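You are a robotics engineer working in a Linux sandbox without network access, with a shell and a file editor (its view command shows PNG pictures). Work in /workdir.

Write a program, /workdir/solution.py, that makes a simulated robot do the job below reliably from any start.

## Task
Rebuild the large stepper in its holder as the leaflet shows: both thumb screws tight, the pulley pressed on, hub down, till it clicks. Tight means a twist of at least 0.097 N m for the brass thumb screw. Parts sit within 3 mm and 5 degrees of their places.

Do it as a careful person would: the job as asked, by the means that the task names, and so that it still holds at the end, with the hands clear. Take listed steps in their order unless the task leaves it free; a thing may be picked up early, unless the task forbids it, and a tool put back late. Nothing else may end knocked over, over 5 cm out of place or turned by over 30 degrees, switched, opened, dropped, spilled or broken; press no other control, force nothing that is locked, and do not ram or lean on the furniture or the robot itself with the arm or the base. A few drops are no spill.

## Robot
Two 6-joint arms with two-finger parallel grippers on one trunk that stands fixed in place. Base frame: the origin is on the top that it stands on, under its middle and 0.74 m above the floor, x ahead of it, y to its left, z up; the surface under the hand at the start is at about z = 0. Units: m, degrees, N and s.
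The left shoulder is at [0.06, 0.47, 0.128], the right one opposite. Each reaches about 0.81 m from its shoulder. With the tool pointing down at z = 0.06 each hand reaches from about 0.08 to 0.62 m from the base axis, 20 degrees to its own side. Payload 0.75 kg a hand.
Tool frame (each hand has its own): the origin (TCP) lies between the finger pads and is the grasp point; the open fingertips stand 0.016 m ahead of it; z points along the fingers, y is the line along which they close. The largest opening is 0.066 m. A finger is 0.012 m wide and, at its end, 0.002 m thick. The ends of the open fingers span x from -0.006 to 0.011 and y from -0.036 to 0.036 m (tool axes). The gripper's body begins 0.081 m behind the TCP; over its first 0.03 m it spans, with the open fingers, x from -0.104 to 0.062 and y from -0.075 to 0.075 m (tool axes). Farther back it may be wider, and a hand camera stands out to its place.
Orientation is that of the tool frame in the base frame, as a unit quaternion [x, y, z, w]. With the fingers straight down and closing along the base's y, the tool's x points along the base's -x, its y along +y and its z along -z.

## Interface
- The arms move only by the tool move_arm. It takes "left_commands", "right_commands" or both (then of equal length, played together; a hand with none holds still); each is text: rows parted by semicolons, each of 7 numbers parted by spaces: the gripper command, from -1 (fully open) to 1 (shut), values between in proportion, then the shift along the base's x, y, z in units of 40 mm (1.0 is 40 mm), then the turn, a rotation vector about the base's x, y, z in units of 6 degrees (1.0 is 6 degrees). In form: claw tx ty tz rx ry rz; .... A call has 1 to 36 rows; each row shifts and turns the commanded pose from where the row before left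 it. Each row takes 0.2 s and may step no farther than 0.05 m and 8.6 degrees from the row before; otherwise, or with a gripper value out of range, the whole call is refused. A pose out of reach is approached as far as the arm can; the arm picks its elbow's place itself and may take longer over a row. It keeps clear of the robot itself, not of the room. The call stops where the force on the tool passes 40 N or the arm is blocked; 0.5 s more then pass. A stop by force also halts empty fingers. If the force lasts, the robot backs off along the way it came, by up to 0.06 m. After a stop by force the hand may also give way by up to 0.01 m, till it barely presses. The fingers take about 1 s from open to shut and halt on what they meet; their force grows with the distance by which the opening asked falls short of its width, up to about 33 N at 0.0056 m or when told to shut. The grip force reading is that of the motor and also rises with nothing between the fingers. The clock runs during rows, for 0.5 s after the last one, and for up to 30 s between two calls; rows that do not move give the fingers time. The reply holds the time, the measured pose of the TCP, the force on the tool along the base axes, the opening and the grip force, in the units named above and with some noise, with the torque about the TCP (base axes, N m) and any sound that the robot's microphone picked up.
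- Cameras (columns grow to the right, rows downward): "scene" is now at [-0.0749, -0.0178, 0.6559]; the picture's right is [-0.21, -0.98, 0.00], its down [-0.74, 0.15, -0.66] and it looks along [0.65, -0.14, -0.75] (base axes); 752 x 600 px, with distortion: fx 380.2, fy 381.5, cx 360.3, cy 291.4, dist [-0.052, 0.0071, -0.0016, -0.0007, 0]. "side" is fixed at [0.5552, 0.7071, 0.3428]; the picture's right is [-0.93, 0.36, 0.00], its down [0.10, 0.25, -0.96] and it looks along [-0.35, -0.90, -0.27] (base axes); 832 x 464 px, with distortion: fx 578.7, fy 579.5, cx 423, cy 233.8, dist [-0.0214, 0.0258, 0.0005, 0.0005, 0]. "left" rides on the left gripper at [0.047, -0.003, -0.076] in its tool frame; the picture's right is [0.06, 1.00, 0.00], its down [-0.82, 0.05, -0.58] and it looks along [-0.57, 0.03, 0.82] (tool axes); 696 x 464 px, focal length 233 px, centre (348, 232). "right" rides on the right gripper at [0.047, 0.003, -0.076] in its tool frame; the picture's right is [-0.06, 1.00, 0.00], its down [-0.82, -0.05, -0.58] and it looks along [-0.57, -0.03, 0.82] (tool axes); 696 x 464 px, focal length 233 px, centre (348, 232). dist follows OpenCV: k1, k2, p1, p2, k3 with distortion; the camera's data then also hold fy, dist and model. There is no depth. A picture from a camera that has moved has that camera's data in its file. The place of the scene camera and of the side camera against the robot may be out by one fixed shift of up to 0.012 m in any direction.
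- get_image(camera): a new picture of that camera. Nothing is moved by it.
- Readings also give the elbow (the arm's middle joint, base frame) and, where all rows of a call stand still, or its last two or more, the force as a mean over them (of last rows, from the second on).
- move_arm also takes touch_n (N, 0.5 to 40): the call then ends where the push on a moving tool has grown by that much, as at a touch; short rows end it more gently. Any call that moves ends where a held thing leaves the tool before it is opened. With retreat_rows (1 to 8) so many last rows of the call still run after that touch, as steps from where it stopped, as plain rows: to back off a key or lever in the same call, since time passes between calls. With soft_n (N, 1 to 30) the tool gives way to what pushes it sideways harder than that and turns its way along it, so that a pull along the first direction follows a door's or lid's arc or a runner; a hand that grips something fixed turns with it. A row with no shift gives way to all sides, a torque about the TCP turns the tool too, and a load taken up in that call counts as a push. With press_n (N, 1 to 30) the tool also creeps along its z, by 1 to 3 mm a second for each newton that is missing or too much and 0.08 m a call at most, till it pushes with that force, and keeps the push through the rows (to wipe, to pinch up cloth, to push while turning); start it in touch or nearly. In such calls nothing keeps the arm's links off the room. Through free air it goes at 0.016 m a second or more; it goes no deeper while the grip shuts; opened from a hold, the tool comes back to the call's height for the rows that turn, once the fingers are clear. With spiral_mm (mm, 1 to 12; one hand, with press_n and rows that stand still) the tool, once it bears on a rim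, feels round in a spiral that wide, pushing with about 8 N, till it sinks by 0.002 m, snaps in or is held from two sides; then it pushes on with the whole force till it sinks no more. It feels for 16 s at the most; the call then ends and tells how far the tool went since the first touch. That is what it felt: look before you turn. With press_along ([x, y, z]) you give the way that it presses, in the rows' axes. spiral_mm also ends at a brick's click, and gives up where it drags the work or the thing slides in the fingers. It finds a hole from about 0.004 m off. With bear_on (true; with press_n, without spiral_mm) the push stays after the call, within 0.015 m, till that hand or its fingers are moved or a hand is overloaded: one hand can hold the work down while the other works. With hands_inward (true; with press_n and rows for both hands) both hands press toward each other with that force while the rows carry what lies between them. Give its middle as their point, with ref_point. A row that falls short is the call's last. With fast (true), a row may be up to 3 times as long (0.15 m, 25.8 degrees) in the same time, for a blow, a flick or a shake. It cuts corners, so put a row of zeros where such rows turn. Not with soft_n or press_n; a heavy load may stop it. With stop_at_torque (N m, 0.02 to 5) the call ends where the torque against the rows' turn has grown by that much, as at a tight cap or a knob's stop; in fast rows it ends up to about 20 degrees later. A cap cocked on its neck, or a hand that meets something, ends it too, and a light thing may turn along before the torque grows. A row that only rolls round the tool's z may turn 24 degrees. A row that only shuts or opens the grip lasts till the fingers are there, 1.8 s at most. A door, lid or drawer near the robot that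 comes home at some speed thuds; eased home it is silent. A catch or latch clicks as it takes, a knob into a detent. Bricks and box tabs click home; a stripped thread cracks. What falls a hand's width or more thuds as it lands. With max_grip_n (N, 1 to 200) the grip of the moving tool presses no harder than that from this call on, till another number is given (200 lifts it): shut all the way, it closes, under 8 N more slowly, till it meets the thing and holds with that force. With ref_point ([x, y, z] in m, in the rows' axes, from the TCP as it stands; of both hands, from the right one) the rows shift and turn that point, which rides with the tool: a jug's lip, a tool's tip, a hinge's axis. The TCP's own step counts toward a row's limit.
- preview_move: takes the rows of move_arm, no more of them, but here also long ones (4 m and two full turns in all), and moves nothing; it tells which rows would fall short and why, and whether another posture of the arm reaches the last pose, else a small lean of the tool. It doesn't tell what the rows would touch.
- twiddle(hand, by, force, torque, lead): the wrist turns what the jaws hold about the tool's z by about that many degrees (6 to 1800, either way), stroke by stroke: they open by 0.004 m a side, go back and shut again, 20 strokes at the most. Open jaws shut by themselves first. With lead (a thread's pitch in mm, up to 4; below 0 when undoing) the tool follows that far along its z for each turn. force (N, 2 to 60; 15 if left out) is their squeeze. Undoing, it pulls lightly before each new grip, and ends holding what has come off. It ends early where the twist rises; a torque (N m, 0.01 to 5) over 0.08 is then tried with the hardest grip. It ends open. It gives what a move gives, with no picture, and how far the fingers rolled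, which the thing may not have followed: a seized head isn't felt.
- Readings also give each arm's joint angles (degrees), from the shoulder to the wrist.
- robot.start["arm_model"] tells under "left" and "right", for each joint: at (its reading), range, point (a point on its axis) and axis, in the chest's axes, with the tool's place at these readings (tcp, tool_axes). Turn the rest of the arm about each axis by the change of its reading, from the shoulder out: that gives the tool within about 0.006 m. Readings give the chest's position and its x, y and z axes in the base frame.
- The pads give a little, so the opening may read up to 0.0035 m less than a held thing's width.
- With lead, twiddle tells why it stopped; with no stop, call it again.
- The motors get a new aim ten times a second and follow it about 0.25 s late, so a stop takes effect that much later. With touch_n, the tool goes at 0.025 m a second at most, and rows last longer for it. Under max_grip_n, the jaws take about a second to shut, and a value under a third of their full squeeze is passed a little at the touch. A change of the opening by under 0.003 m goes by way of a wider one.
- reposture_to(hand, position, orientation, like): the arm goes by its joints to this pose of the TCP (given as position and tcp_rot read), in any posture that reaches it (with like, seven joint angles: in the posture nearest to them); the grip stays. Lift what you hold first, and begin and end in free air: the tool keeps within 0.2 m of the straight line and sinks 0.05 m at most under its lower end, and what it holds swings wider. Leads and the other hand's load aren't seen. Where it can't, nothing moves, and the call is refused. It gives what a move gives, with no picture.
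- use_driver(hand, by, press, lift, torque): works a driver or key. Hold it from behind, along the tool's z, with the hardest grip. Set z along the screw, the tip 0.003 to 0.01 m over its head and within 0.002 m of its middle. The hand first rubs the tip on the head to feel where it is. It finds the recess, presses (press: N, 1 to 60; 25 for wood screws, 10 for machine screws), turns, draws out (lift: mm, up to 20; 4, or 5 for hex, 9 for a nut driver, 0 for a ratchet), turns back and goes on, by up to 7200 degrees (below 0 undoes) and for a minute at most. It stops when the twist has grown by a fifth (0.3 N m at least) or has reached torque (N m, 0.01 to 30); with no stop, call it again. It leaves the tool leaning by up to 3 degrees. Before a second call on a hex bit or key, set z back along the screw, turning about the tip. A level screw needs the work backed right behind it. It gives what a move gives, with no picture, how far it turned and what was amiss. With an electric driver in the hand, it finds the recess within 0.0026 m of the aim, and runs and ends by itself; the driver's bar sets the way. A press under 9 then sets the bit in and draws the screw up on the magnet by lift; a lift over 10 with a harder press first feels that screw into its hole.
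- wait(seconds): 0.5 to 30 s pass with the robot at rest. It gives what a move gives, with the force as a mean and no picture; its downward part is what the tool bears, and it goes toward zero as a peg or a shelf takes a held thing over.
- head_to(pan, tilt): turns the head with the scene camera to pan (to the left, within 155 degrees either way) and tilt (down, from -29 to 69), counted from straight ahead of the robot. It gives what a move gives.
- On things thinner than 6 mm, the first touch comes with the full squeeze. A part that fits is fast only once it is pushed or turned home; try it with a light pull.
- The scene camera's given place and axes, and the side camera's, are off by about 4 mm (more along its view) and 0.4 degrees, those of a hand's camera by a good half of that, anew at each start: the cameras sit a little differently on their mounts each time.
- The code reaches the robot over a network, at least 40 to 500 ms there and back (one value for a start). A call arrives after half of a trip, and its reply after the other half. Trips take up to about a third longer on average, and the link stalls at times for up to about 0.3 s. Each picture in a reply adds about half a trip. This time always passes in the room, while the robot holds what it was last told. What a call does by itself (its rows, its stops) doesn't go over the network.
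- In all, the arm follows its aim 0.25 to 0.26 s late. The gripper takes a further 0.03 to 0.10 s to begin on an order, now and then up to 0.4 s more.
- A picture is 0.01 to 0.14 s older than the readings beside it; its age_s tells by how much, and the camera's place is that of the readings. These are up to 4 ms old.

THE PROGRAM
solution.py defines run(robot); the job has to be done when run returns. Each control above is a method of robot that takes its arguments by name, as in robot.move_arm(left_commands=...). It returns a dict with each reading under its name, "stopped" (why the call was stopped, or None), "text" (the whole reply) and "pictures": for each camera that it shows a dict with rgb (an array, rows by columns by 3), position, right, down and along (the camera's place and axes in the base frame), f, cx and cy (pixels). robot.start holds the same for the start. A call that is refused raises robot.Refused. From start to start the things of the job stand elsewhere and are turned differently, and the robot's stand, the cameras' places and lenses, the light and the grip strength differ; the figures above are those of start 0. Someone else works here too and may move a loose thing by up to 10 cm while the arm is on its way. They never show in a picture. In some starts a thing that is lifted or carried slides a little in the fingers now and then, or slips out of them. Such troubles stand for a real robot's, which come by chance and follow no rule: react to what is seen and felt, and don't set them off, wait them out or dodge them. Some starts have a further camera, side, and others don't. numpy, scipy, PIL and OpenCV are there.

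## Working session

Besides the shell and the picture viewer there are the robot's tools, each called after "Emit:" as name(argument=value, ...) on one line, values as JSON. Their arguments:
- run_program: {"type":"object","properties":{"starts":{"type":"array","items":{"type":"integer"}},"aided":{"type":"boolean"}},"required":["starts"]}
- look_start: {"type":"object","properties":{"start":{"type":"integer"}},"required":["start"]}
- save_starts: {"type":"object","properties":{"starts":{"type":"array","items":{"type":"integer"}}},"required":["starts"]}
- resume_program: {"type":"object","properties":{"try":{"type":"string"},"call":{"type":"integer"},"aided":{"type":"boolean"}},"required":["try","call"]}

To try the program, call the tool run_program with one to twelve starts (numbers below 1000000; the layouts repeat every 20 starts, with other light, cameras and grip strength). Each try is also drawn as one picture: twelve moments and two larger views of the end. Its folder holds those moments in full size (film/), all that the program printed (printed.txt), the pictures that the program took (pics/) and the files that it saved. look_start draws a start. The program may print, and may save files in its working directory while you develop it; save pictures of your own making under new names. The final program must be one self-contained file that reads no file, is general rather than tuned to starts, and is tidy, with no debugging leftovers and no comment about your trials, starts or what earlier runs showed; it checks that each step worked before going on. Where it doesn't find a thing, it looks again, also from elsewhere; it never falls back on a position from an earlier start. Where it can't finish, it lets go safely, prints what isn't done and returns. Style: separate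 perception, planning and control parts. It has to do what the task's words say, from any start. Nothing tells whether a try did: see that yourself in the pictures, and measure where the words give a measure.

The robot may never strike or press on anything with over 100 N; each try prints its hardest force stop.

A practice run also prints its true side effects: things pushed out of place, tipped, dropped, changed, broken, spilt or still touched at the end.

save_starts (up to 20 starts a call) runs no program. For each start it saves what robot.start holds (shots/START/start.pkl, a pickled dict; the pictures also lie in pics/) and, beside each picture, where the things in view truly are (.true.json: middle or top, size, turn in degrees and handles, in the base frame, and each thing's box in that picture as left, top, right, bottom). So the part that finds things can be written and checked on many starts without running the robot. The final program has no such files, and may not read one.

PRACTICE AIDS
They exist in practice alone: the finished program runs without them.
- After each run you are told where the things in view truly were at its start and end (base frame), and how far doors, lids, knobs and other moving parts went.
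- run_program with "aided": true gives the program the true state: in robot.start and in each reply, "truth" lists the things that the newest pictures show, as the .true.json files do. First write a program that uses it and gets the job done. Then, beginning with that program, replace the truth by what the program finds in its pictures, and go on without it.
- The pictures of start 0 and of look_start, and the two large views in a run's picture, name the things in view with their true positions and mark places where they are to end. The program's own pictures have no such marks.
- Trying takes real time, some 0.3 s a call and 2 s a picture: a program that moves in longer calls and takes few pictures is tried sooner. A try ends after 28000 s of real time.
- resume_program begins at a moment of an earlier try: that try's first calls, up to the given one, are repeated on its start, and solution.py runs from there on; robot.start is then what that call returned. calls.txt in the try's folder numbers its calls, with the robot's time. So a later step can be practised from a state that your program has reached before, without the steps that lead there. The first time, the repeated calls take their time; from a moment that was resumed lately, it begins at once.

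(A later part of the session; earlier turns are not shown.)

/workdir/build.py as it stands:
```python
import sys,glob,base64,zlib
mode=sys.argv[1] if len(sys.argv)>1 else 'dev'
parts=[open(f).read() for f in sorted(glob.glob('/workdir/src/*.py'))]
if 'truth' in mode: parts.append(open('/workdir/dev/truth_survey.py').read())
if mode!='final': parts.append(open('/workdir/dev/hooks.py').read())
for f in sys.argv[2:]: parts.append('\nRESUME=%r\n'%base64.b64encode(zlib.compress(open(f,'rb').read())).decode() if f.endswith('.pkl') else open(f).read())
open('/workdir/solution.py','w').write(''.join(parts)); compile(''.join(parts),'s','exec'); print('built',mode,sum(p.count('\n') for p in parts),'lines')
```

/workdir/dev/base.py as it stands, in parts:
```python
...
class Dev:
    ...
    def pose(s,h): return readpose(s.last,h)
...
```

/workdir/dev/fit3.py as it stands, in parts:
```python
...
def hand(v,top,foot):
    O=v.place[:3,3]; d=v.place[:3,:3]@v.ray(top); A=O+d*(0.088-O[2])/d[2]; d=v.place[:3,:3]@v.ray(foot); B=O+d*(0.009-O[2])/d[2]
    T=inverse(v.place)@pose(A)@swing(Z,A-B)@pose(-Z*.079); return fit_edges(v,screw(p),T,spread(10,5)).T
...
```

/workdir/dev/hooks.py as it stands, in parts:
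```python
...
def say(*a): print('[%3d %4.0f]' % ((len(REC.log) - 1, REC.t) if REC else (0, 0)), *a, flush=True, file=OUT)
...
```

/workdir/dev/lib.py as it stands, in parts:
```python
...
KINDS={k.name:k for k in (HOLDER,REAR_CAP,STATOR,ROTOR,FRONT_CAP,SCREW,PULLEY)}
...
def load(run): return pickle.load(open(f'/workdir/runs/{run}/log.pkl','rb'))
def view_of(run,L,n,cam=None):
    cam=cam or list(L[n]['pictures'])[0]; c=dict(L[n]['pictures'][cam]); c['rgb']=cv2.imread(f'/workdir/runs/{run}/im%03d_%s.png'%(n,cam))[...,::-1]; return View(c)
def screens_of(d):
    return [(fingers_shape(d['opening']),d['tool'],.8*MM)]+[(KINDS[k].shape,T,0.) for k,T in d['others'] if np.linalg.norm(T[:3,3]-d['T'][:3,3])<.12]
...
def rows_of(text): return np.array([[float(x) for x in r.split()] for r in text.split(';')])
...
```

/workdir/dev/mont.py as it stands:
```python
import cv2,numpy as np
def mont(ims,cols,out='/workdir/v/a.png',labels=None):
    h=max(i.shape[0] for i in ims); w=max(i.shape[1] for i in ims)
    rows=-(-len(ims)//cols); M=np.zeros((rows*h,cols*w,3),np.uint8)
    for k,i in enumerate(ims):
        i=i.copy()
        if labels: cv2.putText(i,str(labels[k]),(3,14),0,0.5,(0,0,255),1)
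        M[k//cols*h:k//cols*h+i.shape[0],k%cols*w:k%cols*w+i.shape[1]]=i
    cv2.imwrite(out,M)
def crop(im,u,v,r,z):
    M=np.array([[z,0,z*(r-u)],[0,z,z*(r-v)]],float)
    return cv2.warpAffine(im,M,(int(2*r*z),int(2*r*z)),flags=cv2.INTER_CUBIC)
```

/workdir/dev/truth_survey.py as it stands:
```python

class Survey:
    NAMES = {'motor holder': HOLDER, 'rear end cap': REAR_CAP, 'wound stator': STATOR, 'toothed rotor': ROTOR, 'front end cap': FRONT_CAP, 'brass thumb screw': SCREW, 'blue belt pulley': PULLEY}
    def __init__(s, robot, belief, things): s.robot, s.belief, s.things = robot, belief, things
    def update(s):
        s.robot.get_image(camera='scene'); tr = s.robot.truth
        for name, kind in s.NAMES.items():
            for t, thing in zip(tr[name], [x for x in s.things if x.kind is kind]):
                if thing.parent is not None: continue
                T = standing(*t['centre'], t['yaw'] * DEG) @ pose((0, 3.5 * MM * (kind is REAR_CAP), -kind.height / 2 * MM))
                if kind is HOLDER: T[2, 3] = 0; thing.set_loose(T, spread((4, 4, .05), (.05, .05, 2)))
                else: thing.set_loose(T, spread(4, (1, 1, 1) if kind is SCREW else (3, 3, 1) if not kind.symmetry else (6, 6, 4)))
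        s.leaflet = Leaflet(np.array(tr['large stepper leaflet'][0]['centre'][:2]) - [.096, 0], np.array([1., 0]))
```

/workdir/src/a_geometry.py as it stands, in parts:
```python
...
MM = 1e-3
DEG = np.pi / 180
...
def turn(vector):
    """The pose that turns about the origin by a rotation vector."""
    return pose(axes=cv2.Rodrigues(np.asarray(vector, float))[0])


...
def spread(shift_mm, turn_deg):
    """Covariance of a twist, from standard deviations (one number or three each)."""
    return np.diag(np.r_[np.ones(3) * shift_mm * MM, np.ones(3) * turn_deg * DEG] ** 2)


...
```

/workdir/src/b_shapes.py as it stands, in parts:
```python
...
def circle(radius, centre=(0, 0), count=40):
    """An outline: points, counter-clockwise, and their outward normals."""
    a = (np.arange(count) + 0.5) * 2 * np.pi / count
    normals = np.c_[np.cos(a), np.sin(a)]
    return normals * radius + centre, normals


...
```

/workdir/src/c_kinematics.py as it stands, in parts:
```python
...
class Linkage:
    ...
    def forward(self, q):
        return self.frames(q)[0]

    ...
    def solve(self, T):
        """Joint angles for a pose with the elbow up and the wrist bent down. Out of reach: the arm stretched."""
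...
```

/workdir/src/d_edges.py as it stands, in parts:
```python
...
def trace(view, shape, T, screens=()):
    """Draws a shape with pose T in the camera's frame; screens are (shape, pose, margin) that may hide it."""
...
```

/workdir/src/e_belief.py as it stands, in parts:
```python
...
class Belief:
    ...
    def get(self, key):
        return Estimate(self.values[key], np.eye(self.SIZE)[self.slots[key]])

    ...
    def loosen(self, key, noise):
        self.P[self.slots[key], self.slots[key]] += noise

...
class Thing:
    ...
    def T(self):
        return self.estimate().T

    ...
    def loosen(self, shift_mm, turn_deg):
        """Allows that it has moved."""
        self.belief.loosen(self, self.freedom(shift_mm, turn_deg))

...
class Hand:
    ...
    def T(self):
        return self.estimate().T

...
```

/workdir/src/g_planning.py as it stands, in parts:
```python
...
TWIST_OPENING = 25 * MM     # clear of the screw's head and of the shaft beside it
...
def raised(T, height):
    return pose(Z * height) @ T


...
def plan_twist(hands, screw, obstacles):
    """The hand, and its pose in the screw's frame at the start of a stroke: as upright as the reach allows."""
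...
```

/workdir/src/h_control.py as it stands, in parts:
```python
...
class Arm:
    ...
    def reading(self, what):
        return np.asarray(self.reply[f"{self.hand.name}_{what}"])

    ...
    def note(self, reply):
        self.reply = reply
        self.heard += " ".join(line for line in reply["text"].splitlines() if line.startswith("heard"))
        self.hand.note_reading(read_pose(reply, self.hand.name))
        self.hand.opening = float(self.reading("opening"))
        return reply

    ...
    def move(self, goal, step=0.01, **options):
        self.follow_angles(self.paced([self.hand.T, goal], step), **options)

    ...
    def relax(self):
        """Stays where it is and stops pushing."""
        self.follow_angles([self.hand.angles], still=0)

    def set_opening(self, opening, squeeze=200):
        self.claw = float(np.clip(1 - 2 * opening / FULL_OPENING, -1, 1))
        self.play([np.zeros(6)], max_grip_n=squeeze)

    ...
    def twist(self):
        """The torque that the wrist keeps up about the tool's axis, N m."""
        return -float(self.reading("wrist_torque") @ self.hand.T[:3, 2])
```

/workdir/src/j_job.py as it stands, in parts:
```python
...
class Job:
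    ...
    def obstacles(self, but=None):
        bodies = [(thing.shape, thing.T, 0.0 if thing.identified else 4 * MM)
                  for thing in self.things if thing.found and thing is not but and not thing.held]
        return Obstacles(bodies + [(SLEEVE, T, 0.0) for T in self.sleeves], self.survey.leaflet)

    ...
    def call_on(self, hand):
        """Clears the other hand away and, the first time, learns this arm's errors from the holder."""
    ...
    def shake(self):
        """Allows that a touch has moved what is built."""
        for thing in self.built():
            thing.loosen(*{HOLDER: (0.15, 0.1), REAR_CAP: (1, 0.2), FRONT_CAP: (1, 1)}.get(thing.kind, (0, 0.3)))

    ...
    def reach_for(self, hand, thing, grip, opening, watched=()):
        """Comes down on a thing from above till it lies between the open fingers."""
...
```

View /workdir/v/a.png

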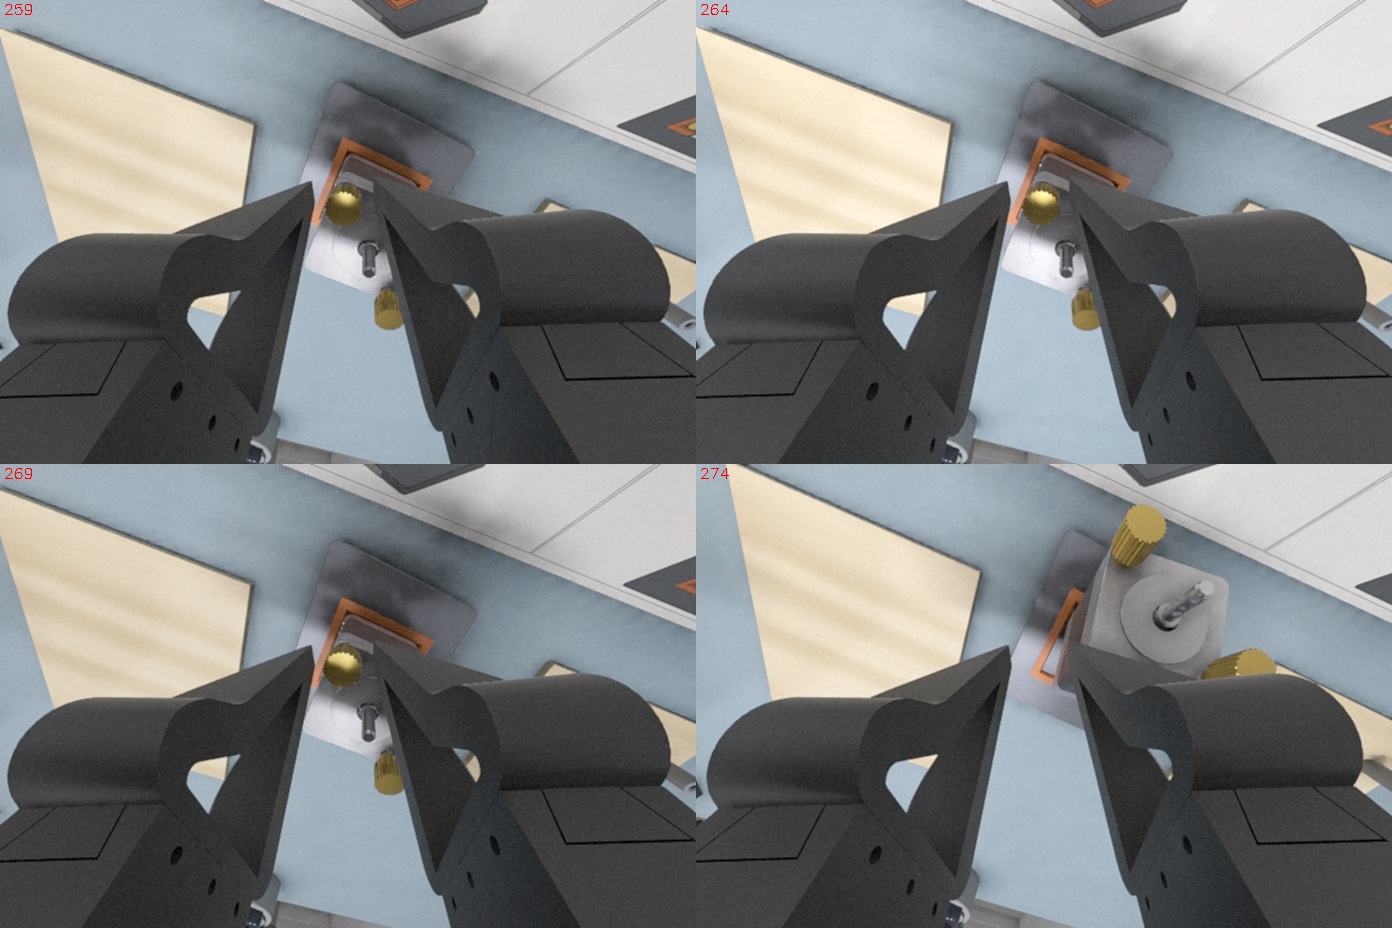

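```bash
cd /workdir && ls runs/012_start2/check*; cat > dev/x_probe.py <<'E'

def _roll(arm, angle, pace, torque):
    count = int(np.ceil(abs(angle) / pace)); r0 = arm.hand.angles[5]
    row = np.r_[arm.claw, 0, 0, 0, arm.aim[:3, 2] * angle / count / (6 * DEG)]
    r = arm.note(arm.robot.move_arm(**{arm.hand.name + '_commands': '; '.join([' '.join('%.5f' % v for v in row)] * count)}, stop_at_torque=torque))
    if r['stopped']: arm.aim = arm.linkage.forward(arm.hand.angles)
    else: arm.aim = arm.aim @ turn(Z * angle)
    say('TROLL %.0f pace %.0f thr %.2f -> %.1f twist %.3f lag %.2f pos %s open %.1f grip %.1f F %s' % (angle / DEG, pace / DEG, torque, (arm.hand.angles[5] - r0) / DEG, arm.twist(), (arm.linkage.solve(arm.aim) - arm.hand.angles)[5] / DEG, np.round(arm.hand.T[:3, 3] * 1e3, 1), arm.hand.opening * 1e3, arm.reading('grasp_force'), arm.reading('contact_force')), (r['stopped'] or '')[:90])
    if r['stopped']: arm.relax()
    return r['stopped']
def _exp(job):
    for screw, trials in ((job.screws[1], [(10, 300, 23, .03), (10, 300, 23, .05), (33, 300, 23, .08), (33, 300, 12, .08), (33, 200, 6, .05)]),
                          (job.screws[0], [(10, 200, 12, .04), (10, 40, 4, .07), (16, 40, 4, .07), (16, 40, 4, .1), (33, 40, 4, .1), (33, 40, 4, .14), (33, 40, 4, .2), (33, 40, 4, .28), (33, 40, 4, .4)])):
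        plan = plan_twist(job.hands, screw, job.obstacles(but=screw)); hand = plan.hand; arm = job.call_on(hand)
        for sq, angle, pace, thr in trials:
            say('TRIAL', sq)
            job.reach_for(hand, screw, plan.grip @ pose((-2 * MM * (angle < 100), 0, 0)), TWIST_OPENING, [job.front])
            arm.set_opening(0, sq if sq < 33 else 200)
            _roll(arm, angle * DEG, pace * DEG, thr)
            arm.set_opening(TWIST_OPENING)
            arm.move(raised(hand.T, 0.025), 0.008)
            job.belief.loosen(screw, spread((0, 0, 0.7), 0)); job.shake()
Job.run = _exp
E
python3 build.py truth dev/x_probe.py runs/012_start2/check296.pkl
```

```text
runs/012_start2/check003.pkl
runs/012_start2/check030.pkl
runs/012_start2/check053.pkl
runs/012_start2/check095.pkl
runs/012_start2/check130.pkl
runs/012_start2/check183.pkl
runs/012_start2/check218.pkl
runs/012_start2/check296.pkl
runs/012_start2/check393.pkl
built truth 1711 lines
```

Emit:
resume_program(try="012_start2", call=296, aided=true)

```text
start 2: the program ran to its end; ended at 702 s after 171 calls; force stops 0; side effects: none; picture: runs/013_start2/film.png
truly, at the start (base frame, m): motor holder middle [0.278, 0.045, 0.009], turned 160.0 degrees; rear end cap middle [0.476, 0.255, 0.015], turned 92.0 degrees; wound stator middle [0.196, 0.273, 0.02], turned -12.0 degrees; toothed rotor middle [0.259, -0.166, 0.052], turned 153.0 degrees; front end cap middle [0.263, -0.081, 0.019], turned -80.0 degrees; brass thumb screw middle [0.42, -0.182, 0.049], turned -90.0 degrees; brass thumb screw middle [0.36, -0.182, 0.049], turned -90.0 degrees; blue belt pulley middle [0.36, -0.116, 0.018], turned 53.0 degrees; large stepper parts board middle [0.355, 0.23, 0.005],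 turned -90.0 degrees; large stepper parts board middle [0.355, -0.13, 0.022], turned -90.0 degrees; large stepper leaflet middle [0.591, -0.03, 0.133], turned -95.0 degrees; orange t-shirt middle [0.353, 0.592, 0.048], its own corners (two of the hem, then the upper outer ends) [[0.447, 0.601, 0.008], [0.343, 0.573, 0.006], [0.434, 0.721, 0.016], [0.422, 0.533, 0.005]], the middle of its top edge [0.243, 0.625, 0.009], 12% lying open
truly, at the end (base frame, m): motor holder middle [0.278, 0.045, 0.009], turned 160.0 degrees; rear end cap middle [0.279, 0.048, 0.021], turned 159.0 degrees; wound stator middle [0.278, 0.045, 0.048], turned -22.0 degrees; toothed rotor middle [0.278, 0.045, 0.064], turned 158.0 degrees; front end cap middle [0.278, 0.045, 0.076], turned -22.0 degrees; brass thumb screw middle [0.25, 0.033, 0.061], turned -126.0 degrees; brass thumb screw middle [0.306, 0.058, 0.063], turned -87.0 degrees; blue belt pulley middle [0.359, -0.117, 0.018], turned 53.0 degrees; large stepper parts board middle [0.354, -0.131, 0.022], turned -90.0 degrees; large stepper parts board middle [0.355, 0.23, 0.005], turned -90.0 degrees; large stepper leaflet middle [0.591, -0.03, 0.133], turned -95.0 degrees
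END steps 7 calls 172 robot 702 s real 575 s cpu 9 s
```

```bash
cd /workdir && grep -A2 "TROLL" runs/013_start2/trace.txt | grep -v "^--" | cut -c1-260 | grep -v miss; grep "TEXT\|TROUBLE" runs/013_start2/trace.txt; head -3 runs/013_start2/calls.txt
```

```text
[  8  429] TROLL 300 pace 23 thr 0.03 -> 299.3 twist 0.060 lag 0.30 pos [306.   58.6 111.5] open 13.9 grip 8.5 F [-1.3  2.3  2.6] 
[ 10  432]  move l pos [305.3  59.  133.9] lag [-0.13 -2.11 -0.43 -0.12 -0.27 -0.25] F [ 1.2  0.4 -3.5] open 24.8
[ 19  454] TROLL 300 pace 23 thr 0.05 -> 299.8 twist 0.090 lag 0.05 pos [306.1  58.3 110.2] open 13.9 grip 8.2 F [-1.9  3.3  0.5] 
[ 21  458]  move l pos [305.6  58.2 133.4] lag [-0.16 -2.1  -0.59 -0.14 -0.13 -0.47] F [ 0.3 -1.3 -2.6] open 24.8
[ 32  479] TROLL 300 pace 23 thr 0.08 -> 299.7 twist 0.082 lag -0.07 pos [305.5  59.3 112.6] open 13.3 grip 32.7 F [ 3.4 -6.  -0.2] 
[ 34  482]  move l pos [305.5  59.8 138.1] lag [-0.26 -1.79 -0.89 -0.15  0.27 -0.54] F [ 1.8 -0.8 -3.6] open 25.2
[ 43  503] TROLL 300 pace 12 thr 0.08 -> 299.8 twist 0.102 lag 0.38 pos [307.1  58.4 110. ] open 13.3 grip 33.3 F [ 0.4 -3.1  1.9] 
[ 45  506]  move l pos [305.9  58.4 133.8] lag [-0.16 -2.04 -0.42 -0.08 -0.4  -0.44] F [ 0.4 -1.4 -2.6] open 25.2
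[ 58  535] TROLL 200 pace 6 thr 0.05 -> 199.6 twist 0.050 lag -0.39 pos [305.4  60.  109. ] open 13.3 grip 32.9 F [ 0.  -0.9  0.4] 
[ 60  538]  move l pos [305.   60.3 134.1] lag [-0.13 -1.92 -0.57 -0.15 -0.1  -0.52] F [ 0.3 -0.4 -3. ] open 25.2
[ 70  559] TROLL 200 pace 12 thr 0.04 -> 199.9 twist 0.152 lag -0.00 pos [251.5  34.  108.3] open 13.9 grip 8.4 F [ 0.2 -2.9  0.5] 
[ 72  562]  move l pos [251.5  33.4 134.5] lag [-0.05 -2.04 -0.52  0.13 -0.11 -0.7 ] F [ 0.   0.2 -3.4] open 25.2
[ 80  579] TROLL 40 pace 4 thr 0.07 -> 39.8 twist 0.079 lag 0.16 pos [251.3  34.4 105.4] open 13.9 grip 9.1 F [-1.9  3.  -0.7] 
[ 82  583]  move l pos [250.3  34.2 130.6] lag [-0.05 -1.84 -0.7  -0.04 -0.16 -0.41] F [ 1.2 -1.2 -2.6] open 24.8
[ 90  594] TROLL 40 pace 4 thr 0.07 -> 19.8 twist -0.130 lag 0.00 pos [250.7  35.  104.6] open 13.6 grip 15.9 F [ 1.2 -1.4  1.3] stopped in row 6 (left hand): the torque grew by the amount asked; the commanded pose is n
[ 91  595]  move l pos [250.7  35.1 104.7] lag [ 0.08 -1.3  -0.19 -0.53 -0.2   0.61] F [ 0.4 -0.7 -7.3] open 13.6
[109  615] TROLL 40 pace 4 thr 0.10 -> 40.3 twist 0.202 lag 1.00 pos [251.   34.1 109.8] open 13.9 grip 15.9 F [-0.2  0.9  1.1] 
[111  618]  move l pos [247.5  34.8 136.8] lag [ 0.02 -1.03 -0.21  0.27 -0.3   0.48] F [-0.6 -0.3 -3. ] open 24.8
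[123  633] TROLL 40 pace 4 thr 0.10 -> 39.9 twist 0.264 lag 1.13 pos [252.5  35.9 108.1] open 13.3 grip 33.2 F [ 2.5 -2.7 -0.5] 
[125  636]  move l pos [249.1  35.9 132.9] lag [ 0.04 -1.12 -0.22  0.3   0.11  0.55] F [ 0.3 -3.  -2.6] open 25.5
[135  650] TROLL 40 pace 4 thr 0.14 -> 40.0 twist 0.196 lag 0.91 pos [251.5  35.  106.8] open 13.3 grip 33.0 F [ 2.5 -2.2 -2.9] 
[137  653]  move l pos [249.1  33.8 132.3] lag [ 0.03 -1.32  0.09  0.31 -0.35  0.29] F [ 0.1 -0.8 -4.2] open 25.2
[147  667] TROLL 40 pace 4 thr 0.20 -> 40.4 twist 0.147 lag 0.92 pos [249.6  32.8 109.4] open 13.3 grip 33.2 F [-1.3 -0.6  0. ] 
[149  670]  move l pos [249.4  30.5 134.6] lag [-0.01 -1.31  0.02  0.21 -0.13  0.37] F [-0.6 -1.7 -3.2] open 25.5
[157  682] TROLL 40 pace 4 thr 0.28 -> 40.3 twist 0.200 lag 0.77 pos [252.   35.4 107.6] open 13.3 grip 33.0 F [-0.4  0.7  5. ] 
[159  686]  move l pos [250.5  34.2 131.3] lag [-0.06 -1.06 -0.41  0.31  0.09  0.32] F [ 0.  -0.5 -3.3] open 25.5
[169  699] TROLL 40 pace 4 thr 0.40 -> 40.0 twist 0.187 lag 1.12 pos [251.5  34.4 109. ] open 13.6 grip 33.3 F [ 1.  -1.5 -0.6] 
[171  702]  move l pos [250.   34.8 133.8] lag [-0.1  -0.83 -0.71  0.47  0.35  0.11] F [-0.4 -0.8 -3.3] open 25.5
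1 3.2 s move_arm
2 6.7 s move_arm
3 6.7 s get_image
```

```bash
cd /workdir && cat > dev/scr.py <<'E'
from lib import *
run=sys.argv[1]; L,D=load(run); last=None; a=int(sys.argv[2]) if len(sys.argv)>2 else 0
for n,e in enumerate(L):
    if n<a: continue
    k=e['kw']
    for h in('left','right'):
        t=k.get(h+'_commands')
        if t:
            r=rows_of(t)
            if np.abs(r[:,1:4]).max()==0 and np.abs(r[:,4:]).max()>0 and r[0,0]>0: print(n,'   roll %.0f'%(np.linalg.norm(r[:,4:].sum(0))*6),'grip',e[h+'_grasp_force'],'tw',e[h+'_wrist_torque'][2],(e['stopped'] or '')[:20])
    if e['call']=='get_image' and e.get('truth'):
        s=[(t['name'][:9],t['centre'] if 'screw' in t['name'] else '',t['yaw']) for t in e['truth'] if t['name'] in('brass thumb screw','rear end cap','front end cap','wound stator','motor holder')]
        s=sorted(s,key=lambda x:(x[0],x[1][1] if x[1] else 0))
        if s!=last: print(n,s)
        last=s
E
python3 dev/scr.py 013_start2 | cut -c1-220; python3 -c "
import sys; sys.path.insert(0,'dev')
from lib import *
L,D=load('013_start2'); print([t for t in L[-4].get('truth') or L[-5]['truth'] if 'screw' in t['name']])"
```

```text
2 [('brass thu', [0.25, 0.033, 0.062], -40.0), ('brass thu', [0.306, 0.058, 0.066], -126.0), ('front end', '', -22.0), ('motor hol', '', 160.0), ('rear end ', '', 160.0), ('wound sta', '', -22.0)]
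8    roll 300 grip 8.5 tw 0.06 
13 [('brass thu', [0.25, 0.033, 0.062], -39.0), ('brass thu', [0.305, 0.058, 0.066], -66.0), ('front end', '', -21.0), ('motor hol', '', 160.0), ('rear end ', '', 160.0), ('wound sta', '', -21.0)]
19    roll 300 grip 8.2 tw 0.09 
24 [('brass thu', [0.25, 0.033, 0.062], -39.0), ('brass thu', [0.305, 0.058, 0.065], -5.0), ('front end', '', -21.0), ('motor hol', '', 160.0), ('rear end ', '', 160.0), ('wound sta', '', -21.0)]
32    roll 300 grip 32.7 tw 0.08 
37 [('brass thu', [0.25, 0.033, 0.062], -39.0), ('brass thu', [0.305, 0.059, 0.064], 54.0), ('front end', '', -21.0), ('motor hol', '', 160.0), ('rear end ', '', 160.0), ('wound sta', '', -21.0)]
43    roll 300 grip 33.3 tw 0.1 
48 [('brass thu', [0.25, 0.033, 0.062], -39.0), ('brass thu', [0.305, 0.059, 0.064], 114.0), ('front end', '', -21.0), ('motor hol', '', 160.0), ('rear end ', '', 160.0), ('wound sta', '', -21.0)]
58    roll 200 grip 32.9 tw 0.05 
62 [('brass thu', [0.25, 0.033, 0.062], -39.0), ('brass thu', [0.305, 0.059, 0.063], -86.0), ('front end', '', -21.0), ('motor hol', '', 160.0), ('rear end ', '', 160.0), ('wound sta', '', -21.0)]
70    roll 200 grip 8.4 tw 0.15 
74 [('brass thu', [0.25, 0.033, 0.061], -90.0), ('brass thu', [0.305, 0.058, 0.063], -86.0), ('front end', '', -21.0), ('motor hol', '', 160.0), ('rear end ', '', 160.0), ('wound sta', '', -21.0)]
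80    roll 40 grip 9.1 tw 0.08 
84 [('brass thu', [0.25, 0.033, 0.061], -91.0), ('brass thu', [0.305, 0.058, 0.063], -86.0), ('front end', '', -21.0), ('motor hol', '', 160.0), ('rear end ', '', 160.0), ('wound sta', '', -21.0)]
90    roll 40 grip 15.9 tw -0.13 stopped in row 6 (le
95 [('brass thu', [0.25, 0.033, 0.061], -92.0), ('brass thu', [0.305, 0.058, 0.063], -86.0), ('front end', '', -21.0), ('motor hol', '', 160.0), ('rear end ', '', 160.0), ('wound sta', '', -21.0)]
109    roll 40 grip 15.9 tw 0.2 
113 [('brass thu', [0.25, 0.033, 0.061], -97.0), ('brass thu', [0.306, 0.058, 0.063], -87.0), ('front end', '', -22.0), ('motor hol', '', 160.0), ('rear end ', '', 159.0), ('wound sta', '', -22.0)]
123    roll 40 grip 33.2 tw 0.27 
127 [('brass thu', [0.25, 0.033, 0.061], -112.0), ('brass thu', [0.306, 0.058, 0.063], -87.0), ('front end', '', -22.0), ('motor hol', '', 160.0), ('rear end ', '', 159.0), ('wound sta', '', -22.0)]
135    roll 40 grip 33.0 tw 0.2 
139 [('brass thu', [0.25, 0.033, 0.061], -118.0), ('brass thu', [0.306, 0.058, 0.063], -87.0), ('front end', '', -22.0), ('motor hol', '', 160.0), ('rear end ', '', 159.0), ('wound sta', '', -22.0)]
147    roll 40 grip 33.2 tw 0.15 
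151 [('brass thu', [0.25, 0.033, 0.061], -121.0), ('brass thu', [0.306, 0.058, 0.063], -87.0), ('front end', '', -22.0), ('motor hol', '', 160.0), ('rear end ', '', 159.0), ('wound sta', '', -22.0)]
157    roll 40 grip 33.0 tw 0.2 
161 [('brass thu', [0.25, 0.033, 0.061], -124.0), ('brass thu', [0.306, 0.058, 0.063], -87.0), ('front end', '', -22.0), ('motor hol', '', 160.0), ('rear end ', '', 159.0), ('wound sta', '', -22.0)]
169    roll 40 grip 33.3 tw 0.19 
[{'name': 'brass thumb screw', 'centre': [0.25, 0.033, 0.061], 'size': [0.015, 0.015, 0.079], 'yaw': -124.0, 'tilt': 0, 'foot_top_z': [0.022, 0.101]}, {'name': 'brass thumb screw', 'centre': [0.306, 0.058, 0.063], 'size': [0.015, 0.015, 0.079], 'yaw': -87.0, 'tilt': 0, 'foot_top_z': [0.024, 0.103]}]
```

```bash
cd /workdir && awk '/^\[ [6-9][0-9]/' runs/012_start1/trace.txt | grep -v miss | cut -c1-190 | tail -62; echo; awk '/^\[19[5-9]|^\[2[01][0-9]/' runs/012_start16/trace.txt | grep -v "miss\|holder\|rear end\|rotor\|stator" | cut -c1-190 | head -50
```

```text
[ 60  108]  move l pos [310.   57.4  93.2] lag [-0.06 -0.63 -0.49 -0.12 -0.4   0.02] F [-0.2  0.  -1.5] open 56.3
[ 61  108]    l stator        sup 0.83 vis 177 sur 0.4 ok  d[ 0.  -0.  -0.1  0.1 -0.1  0. ] seat[-0.   1.9 24.  -0.3 -0.2 -0.1]
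[ 61  108]    l rear end cap  sup 0.84 vis  21 sur 0.5 ok  d[ 0.9  0.3 -0.   0.  -0.2  0.4] seat[ 0.7 -0.1 -0.   0.  -0.2  0.8]
[ 61  108]    l holder        sup 0.87 vis  76 sur 4.5 ok  d[-1.9  0.6 -0.1 -0.1  0.5  0.2]
[ 62  111]  move l pos [313.2  59.7  78.5] lag [ 0.19 -0.81 -0.04 -0.29 -0.62 -0.29] F [-0.1 -0.9 -0.9] open 56.3
[ 63  111]    l stator        sup 0.84 vis 177 sur 0.6 ok  d[ 0.1 -0.   0.   0.  -0.1 -0. ] seat[ 2.1 -2.   9.2 -0.3 -0.3 -0.1]
[ 63  111]    l holder        sup 0.87 vis  70 sur 0.9 ok  d[ 0.1  0.2  0.4 -0.1  0.1  0. ]
[ 64  112]  move l pos [312.   58.3  77.4] lag [-0.   -1.67  0.12 -0.02 -0.5  -0.28] F [ 1.5 -4.9 -3.1] open 56.3
[ 65  112]    l stator        sup 0.83 vis 177 sur 0.2 ok  d[ 0. -0.  0. -0. -0. -0.] seat[-0.2 -0.3  8.   0.3  0.2 -0.2]
[ 65  112]    l rear end cap  sup 0.75 vis  17 sur 1.7 ok  d[ 0.6 -0.4 -0.1  0.1  0.   0.1] seat[ 1.5 -1.  -0.1  0.1  0.1  0.3]
[ 65  112]    l holder        sup 0.86 vis  66 sur 2.3 ok  d[-0.6  0.3  0.  -0.   0.1 -0.1]
[ 66  114]  move l pos [311.7  57.6  69.7] lag [ 0.02 -0.73  0.47  0.35 -0.97 -0.78] F [-0.3 -2.   7.1] open 56.3
[ 67  114]    l stator        sup 0.81 vis 177 sur 0.5 ok  d[ 0.1 -0.   0.   0.  -0.2 -0. ] seat[-1.2  0.3  0.6  0.3  0.1 -0.2]
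[ 67  114]    l rear end cap  sup 0.76 vis  17 sur 0.7 ok  d[ 0.3 -0.1 -0.   0.   0.   0.1] seat[ 1.6 -0.9 -0.   0.   0.   0.4]
[ 67  114]    l holder        sup 0.83 vis  68 sur 1.7 ok  d[-0.4  0.2 -0.  -0.  -0.2 -0.1]
[ 67  114] LOWER stator to [-0.2  0.  -3.5] got [-1.4  0.3  0.7  0.3  0.3 -0.3]
[ 67  114] == let_go ['stator']
[ 68  116]  move l pos [311.8  57.7  69.8] lag [-0.01 -1.16 -0.26  0.21 -0.27 -0.39] F [ 0.8 -3.3  0. ] open 56.3
[ 70  119]  move l pos [313.4  58.  104.2] lag [ 0.07 -2.07 -0.72 -0.05 -0.21 -0.15] F [ 0.4 -0.5 -3.8] open 66.1
[ 71  119]    l stator        sup 0.80 vis 162 sur 1.3 ok  d[ 0.4  0.8  0.1  0.6 -0.8  0.3] seat[-1.1  0.8  0.6  1.  -0.4 -0.1]
[ 71  119]    l rear end cap  sup 0.89 vis  15 sur 0.2 ok  d[-0.1  0.   0.   0.   0.   0. ] seat[ 1.4 -0.8  0.   0.   0.   0.4]
[ 71  119]    l holder        sup 0.86 vis 105 sur 1.1 ok  d[-0.1 -0.6 -0.1 -0.1 -0.1  0. ]
[ 71  119] SETTLE stator [-1.2  0.8  0.6  0.9 -0.2 -0.2]
[ 71  119] == install ['rotor']
[ 71  119] PLAN rotor left tilt 20 cost 0.49 yaw 90 [-45.  40.  60.  -5.  56.   5.]
[ 71  119] == inspect ['rotor']
[ 72  124]  move l pos [479.5  41.1 133.7] lag [ 0.25 -0.68 -0.6  -0.15  0.16 -0.24] F [-2.8  2.8  0.6] open 66.1
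[ 73  124]    l rotor         sup 0.67 vis 113 sur 0.7 ok  d[-0.1 -3.  -1.   0.2 -0.1  0. ]
[ 73  124] PLAN rotor left tilt 20 cost 0.42 yaw 90 [-45.  39.  61.  -5.  55.   5.]
[ 73  124] == pick ['rotor']
[ 74  127]  move l pos [484.4  34.9 118.7] lag [ 0.43 -1.08 -0.25 -0.32 -0.11  0.13] F [ 2.1 -1.6  2. ] open 29.9
[ 75  127]    l rotor         sup 0.68 vis 103 sur 0.5 ok  d[-0.2  0.5 -0.2  0.   0.  -0. ]
[ 76  128]  move l pos [486.3  35.  108.8] lag [ 0.03 -1.13  0.31 -0.01 -0.57 -0.36] F [-0.9  1.1  1.9] open 29.9
[ 77  128]    l rotor         sup 0.70 vis 108 sur 0.5 ok  d[ 0.1 -0.1 -0.  -0.1  0.  -0. ]
[ 78  131]  move l pos [486.6  34.3  80. ] lag [ 0.06 -1.25  0.91 -0.19 -1.12  0.22] F [-1.   1.5  2.8] open 29.9
[ 79  131]    l rotor         sup 0.66 vis 132 sur 0.7 ok  d[ 0.3 -0.1  0.2  0.2 -0.   0. ]
[ 80  132]  move l pos [486.   34.9  78.1] lag [ 0.05 -2.72  0.69 -0.03 -1.09  0.02] F [ 4.8 -5.6 -2.2] open 29.9
[ 81  132]    l rotor         sup 0.62 vis 130 sur 1.1 ok  d[-0.3  0.2 -0.  -0.  -0.1  0. ]
[ 83  136]  move l pos [485.9  35.2 101.1] lag [ 0.04 -2.65 -1.35  0.17  0.07 -0.51] F [ 2.7 -1.9 -5.1] open 9.3
[ 84  136]    l rotor         sup 0.70 vis 113 sur 0.3 ok  d[-0.4  0.1 -0.1 -0.  -0.1 -0. ]
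[ 84  136] == set_in ['rotor']
[ 85  139] STOP stopped in row 8 (left hand): the held thing left the tool; the commanded pose is now the measured one
[ 85  139] TROUBLE the left arm was stopped: stopped in row 8 (left hand): the held thing left the tool; the commanded pose is now the measured one
[ 85  139] == recover []
[ 87  145]  move l pos [327.5 299.3 243.6] lag [ 0.6  -1.77 -1.14  0.16  0.55  0.16] F [ 5.9 -3.9  3.1] open 66.1
[ 88  145] == install ['rotor']
[ 88  145] PLAN rotor left tilt 20 cost 0.26 yaw 75 [-42.  37.  70.   0.  49.  -9.]
[ 88  145] == inspect ['rotor']
[ 89  150]  move l pos [495.4  84.2 111. ] lag [-0.25 -0.74 -0.07 -0.02 -0.59 -0.46] F [ 1.3 -1.4  2.5] open 66.1
[ 91  154]  move l pos [478.9  66.6 103.7] lag [-0.48 -1.19  0.71  1.   -0.77 -1.06] F [-0.8  0.4  2.5] open 66.1
[ 93  161]  move l pos [506.9  88.  102.1] lag [ 0.23 -1.6   0.21 -0.76 -0.43  0.36] F [ 1.7 -1.1  0.5] open 66.1
[ 94  161] TROUBLE the rotor isn't where it was seen
[ 94  161] == recover []
[ 95  166]  move l pos [330.5 301.9 249.9] lag [-0.23 -1.44 -0.33 -0.15  0.18 -0.79] F [ 5.4 -3.2  2.3] open 66.1
[ 96  166] TROUBLE install rotor
[ 96  166] left offsets [ 0.21  0.67 -0.46  2.35  3.62  2.65] slack [-0.18  0.08 -0.27 -0.27  0.06 -0.35  0.23  0.76  0.46  0.1   0.09  0.19  0.    2.34  1.5   2.17  1.44  0.  ]
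[ 96  166] right offsets [0. 0. 0. 0. 0. 0.] slack [ 0.01  0.01 -0.    0.   -0.   -0.01  0.25  0.68  0.4   0.09  0.08  0.25  0.    1.89  1.5   1.8   1.8   0.  ]

[195  283]  move r pos [ 357.6 -187.7   96. ] lag [-0.14 -0.13 -0.37 -0.13  0.09  0.33] F [0.5 0.2 3.1] open 34.8
[196  283]    r thumb screw   sup 0.73 vis 101 sur 0.8 ok  d[ 0.4 -0.2  0.3  0.1  0.1 -0. ]
[198  287]  move r pos [ 358.1 -187.6  142.6] lag [ 0.08 -1.39 -0.82  0.04 -0.2   0.28] F [ 0.2  1.  -4. ] open 13.4
[199  287]    r thumb screw   sup 0.78 vis  68 sur 0.9 ok  d[-2.   0.4  0.2  0.4  0.2 -0. ]
[199  287] == set_in ['thumb screw']
[200  292]  move r pos [383.6  69.9 188.4] lag [ 0.2  -2.3   0.15 -0.16 -0.31  0.05] F [ 6.  10.2  2. ] open 13.4
[201  292]    r thumb screw   sup 0.72 vis  70 sur 1.5 ok  d[ 0.2 -0.2 -0.5 -0.1 -0.3 -0. ] seat[-0.9 -1.  79.5 -0.3 -0.1 -0. ]
[201  292]    r thumb screw   sup 0.81 vis  35 sur 0.7 ok  d[-0.2  1.  -0.2  0.2  0.   0.1] seat[-0.4  1.2  4.9  0.  -0.1 -0. ]
[201  292]    r front end cap sup 0.77 vis 110 sur 0.6 ok  d[ 0.1 -0.  -0.   0.1 -0.1 -0.2] seat[ 0.2 -0.2 -0.1  0.1 -0.1 -1.6]
[202  294]  move r pos [383.5  68.  172.2] lag [ 0.02 -2.29 -0.06 -0.32 -0.37  0.3 ] F [ 5.7 10.3  1.4] open 13.4
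[203  294]    r thumb screw   sup 0.66 vis  70 sur 0.9 ok  d[-0.2 -0.1 -0.2 -0.1  0.1 -0. ] seat[ 1.4  0.  63.5 -0.1 -0.3  0. ]
[203  294]    r thumb screw   sup 0.74 vis  40 sur 0.7 ok  d[-0.   0.4  0.  -0.  -0.   0. ] seat[-0.3  0.6  5.1 -0.2 -0.2  0. ]
[203  294]    r front end cap sup 0.71 vis 119 sur 1.9 ok  d[ 0.1 -0.5  0.6 -0.1 -0.2 -0.3] seat[ 0.3 -0.6  0.6 -0.1 -0.2 -1.9]
[204  296]  move r pos [383.9  66.9 172.1] lag [ 0.07 -0.68 -1.35  0.07  0.11 -0.19] F [-3.9 -9.6 -2.4] open 13.4
[205  296]    r thumb screw   sup 0.69 vis  70 sur 0.8 ok  d[-0.1 -0.1 -0.1 -0.   0.1 -0. ] seat[ 2.3  0.9 63.1  0.2 -0.3  0. ]
[205  296]    r thumb screw   sup 0.74 vis  40 sur 0.7 ok  d[-0.1 -0.  -0.3 -0.   0.   0. ] seat[-0.4  0.2  4.7 -0.2 -0.1 -0. ]
[205  296]    r front end cap sup 0.75 vis 120 sur 0.9 ok  d[-0.   0.2 -0.   0.  -0.1 -0.2] seat[ 0.1  0.1 -0.1  0.1 -0.1 -1.8]
[206  297]  move r pos [384.2  67.5 174.7] lag [ 0.01 -0.61 -1.19  0.27  0.06 -0.3 ] F [-4.8 -9.4 -3.2] open 13.4
[207  297]    r thumb screw   sup 0.66 vis  70 sur 0.9 ok  d[ 0.1 -0.1 -0.1 -0.  -0.1 -0. ] seat[ 1.4  0.8 65.7  0.2 -0.2  0. ]
[207  297]    r thumb screw   sup 0.75 vis  40 sur 0.4 ok  d[-0.2  0.1  0.   0.  -0.   0. ] seat[-0.5  0.4  5.  -0.2 -0.2  0. ]
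[207  297]    r front end cap sup 0.75 vis 117 sur 0.6 ok  d[-0.1  0.  -0.   0.   0.  -0.1] seat[ 0.  -0.  -0.   0.   0.  -1.8]
[208  300]  move r pos [384.2  68.1 166.1] lag [-0.02 -0.62 -0.03  0.05 -0.39 -0.04] F [0.3 1.1 2.7] open 13.4
[209  300]    r thumb screw   sup 0.78 vis  61 sur 1.1 ok  d[-2.9  0.4 -0.3  0.1  1.8  0. ] seat[-2.4  1.8 56.6  0.6  1.8  0. ]
[209  300]    r thumb screw   sup 0.80 vis  41 sur 0.6 ok  d[-0.   0.4 -0.2 -0.  -0.   0.3] seat[-0.4  0.6  4.8 -0.2 -0.2  0. ]
[209  300]    r front end cap sup 0.72 vis 129 sur 1.4 ok  d[ 0.4 -0.2  0.3  0.1 -0.1  0.2] seat[ 0.5 -0.3  0.3  0.1 -0.1 -1.3]
[209  300] LOWER thumb screw to [-0.4  0.2 56. ] got [-2.9  2.1 56.4  0.6  1.8 -0. ]
[209  300] TROUBLE the thumb screw isn't in its hole
[209  300] == recover []
[211  306]  move r pos [ 329.2 -299.3  252. ] lag [-0.35 -1.13  0.14 -0.01 -0.09 -0.46] F [4.  3.2 1.4] open 65.8
[212  306] == install ['thumb screw']
[212  306] PLAN thumb screw left tilt 10 cost 0.11 yaw 345 [-51.  27.  74.   1.  70.  -7.]
[212  306] == inspect ['thumb screw']
[213  311]  move l pos [388.   70.4 158.6] lag [-0.25  0.23 -2.   -0.11  0.29  0.29] F [-6.1  7.6 -3.1] open 66.0
[214  311]    l thumb screw   sup 0.91 vis  31 sur 0.4 ok  d[ 0.2  0.4 -1.5 -0.2  0.2 -0. ] seat[ 0.8 -0.1  3.1 -0.3 -0.1 -0. ]
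[214  311] PLAN thumb screw left tilt 10 cost 0.11 yaw 345 [-51.  28.  74.   1.  70.  -7.]
[214  311] == pick ['thumb screw']
[215  314]  move l pos [386.1  70.2 140.1] lag [-0.02 -0.27 -0.38 -0.01 -0.02 -0.11] F [-0.3  1.   1.5] open 35.0
[216  314]    l thumb screw   sup 0.79 vis  29 sur 0.9 ok  d[-0.3 -0.5  1.1  0.1 -0.1  0. ] seat[ 0.6 -0.4  4.4 -0.1 -0.3 -0. ]
[217  315]  move l pos [386.3  71.8 127. ] lag [ 0.28 -0.72 -0.51  0.15  0.03  0.36] F [ 3.  -3.7  2.6] open 35.0
[218  315]    l thumb screw   sup 0.82 vis  29 sur 0.5 ok  d[-0.1 -0.1  0.4  0.1 -0.1  0. ] seat[ 0.6 -0.5  4.6 -0.1 -0.4 -0. ]
[219  317]  move l pos [387.9  71.7 112.4] lag [-0.1  -0.58  0.26  0.27 -0.59 -0.48] F [ 0.7 -2.3  2.7] open 35.0
```

```bash
cd /workdir && cat > dev/zoom.py <<'E'
from lib import *
run=sys.argv[1]; L,D=load(run); kind=sys.argv[2]; ns=[int(x) for x in sys.argv[3:]]
ims=[]
for n in ns:
    v=view_of(run,L,n); d=[d for d in D if d['n']==n and kind in d['kind']][0]
    t=trace(v,KINDS[d['kind']].shape,d['T'],screens_of(d)); c=(t.pixels.max(0)+t.pixels.min(0))/2; r=(t.pixels.max(0)-t.pixels.min(0)).max()/2+14; z=225/r
    for dots in (0,1):
        im=crop((255*(v.rgb[...,::-1]/255).clip(0,1)**0.7).astype(np.uint8),*c,r,z)
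        if dots:
            for p in t.pixels: cv2.circle(im,tuple(((p-c+r)*z*16).astype(int)),16,(0,0,255),-1,cv2.LINE_AA,4)
        ims.append(im)
mont(ims,4,labels=[n for n in ns for _ in (0,1)])
E
python3 dev/zoom.py 012_start16 screw 199 201 207 209
```

```text
(no output)
```

View /workdir/v/a.png

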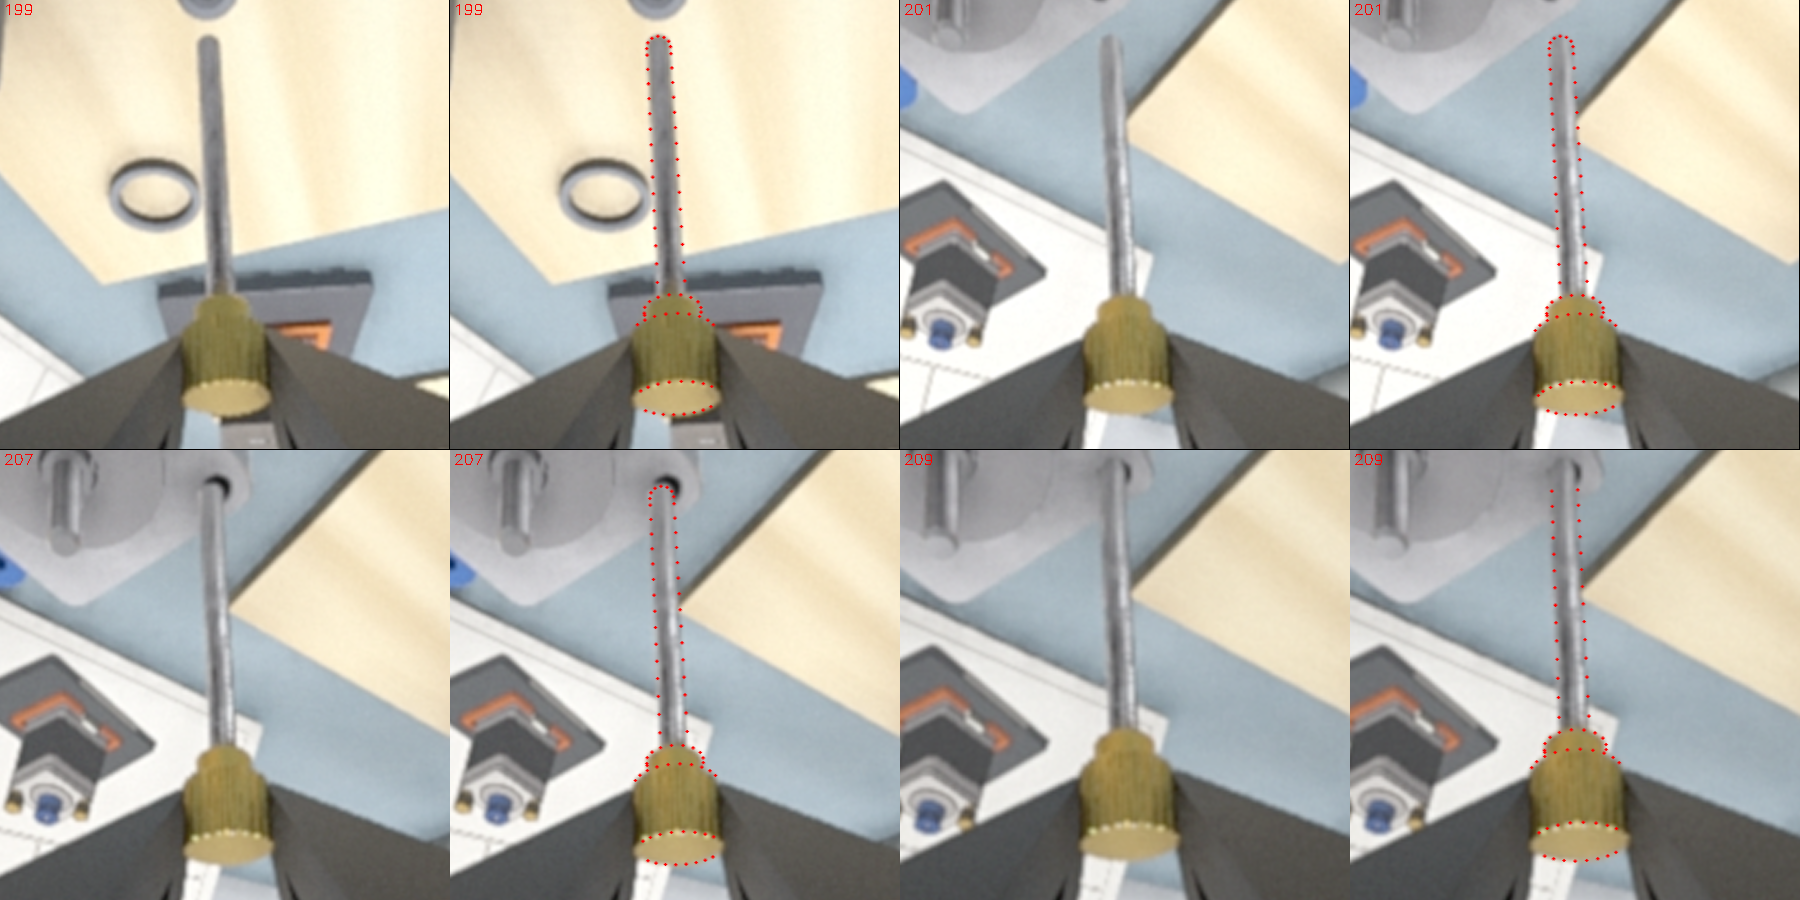

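Emit:
save_starts(starts=[120,121,122,123,124,125,126,127,128,129,130,131,132,133,134,135,136,137,138,139])

```text
shots/120: start.pkl, pics/000_scene.true.json, pics/000_right.true.json, pics/000_left.true.json, pics/000_side.true.json
shots/121: start.pkl, pics/000_scene.true.json, pics/000_right.true.json, pics/000_left.true.json, pics/000_side.true.json
shots/122: start.pkl, pics/000_scene.true.json, pics/000_right.true.json, pics/000_left.true.json, pics/000_side.true.json
shots/123: start.pkl, pics/000_scene.true.json, pics/000_right.true.json, pics/000_left.true.json, pics/000_side.true.json
shots/124: start.pkl, pics/000_scene.true.json, pics/000_right.true.json, pics/000_left.true.json, pics/000_side.true.json
shots/125: start.pkl, pics/000_scene.true.json, pics/000_right.true.json, pics/000_left.true.json, pics/000_side.true.json
shots/126: start.pkl, pics/000_scene.true.json, pics/000_right.true.json, pics/000_left.true.json, pics/000_side.true.json
shots/127: start.pkl, pics/000_scene.true.json, pics/000_right.true.json, pics/000_left.true.json, pics/000_side.true.json
shots/128: start.pkl, pics/000_scene.true.json, pics/000_right.true.json, pics/000_left.true.json, pics/000_side.true.json
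shots/129: start.pkl, pics/000_scene.true.json, pics/000_right.true.json, pics/000_left.true.json, pics/000_side.true.json
shots/130: start.pkl, pics/000_scene.true.json, pics/000_right.true.json, pics/000_left.true.json, pics/000_side.true.json
shots/131: start.pkl, pics/000_scene.true.json, pics/000_right.true.json, pics/000_left.true.json, pics/000_side.true.json
shots/132: start.pkl, pics/000_scene.true.json, pics/000_right.true.json, pics/000_left.true.json, pics/000_side.true.json
shots/133: start.pkl, pics/000_scene.true.json, pics/000_right.true.json, pics/000_left.true.json, pics/000_side.true.json
shots/134: start.pkl, pics/000_scene.true.json, pics/000_right.true.json, pics/000_left.true.json, pics/000_side.true.json
shots/135: start.pkl, pics/000_scene.true.json, pics/000_right.true.json, pics/000_left.true.json, pics/000_side.true.json
shots/136: start.pkl, pics/000_scene.true.json, pics/000_right.true.json, pics/000_left.true.json, pics/000_side.true.json
shots/137: start.pkl, pics/000_scene.true.json, pics/000_right.true.json, pics/000_left.true.json, pics/000_side.true.json
shots/138: start.pkl, pics/000_scene.true.json, pics/000_right.true.json, pics/000_left.true.json, pics/000_side.true.json
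shots/139: start.pkl, pics/000_scene.true.json, pics/000_right.true.json, pics/000_left.true.json, pics/000_side.true.json
```

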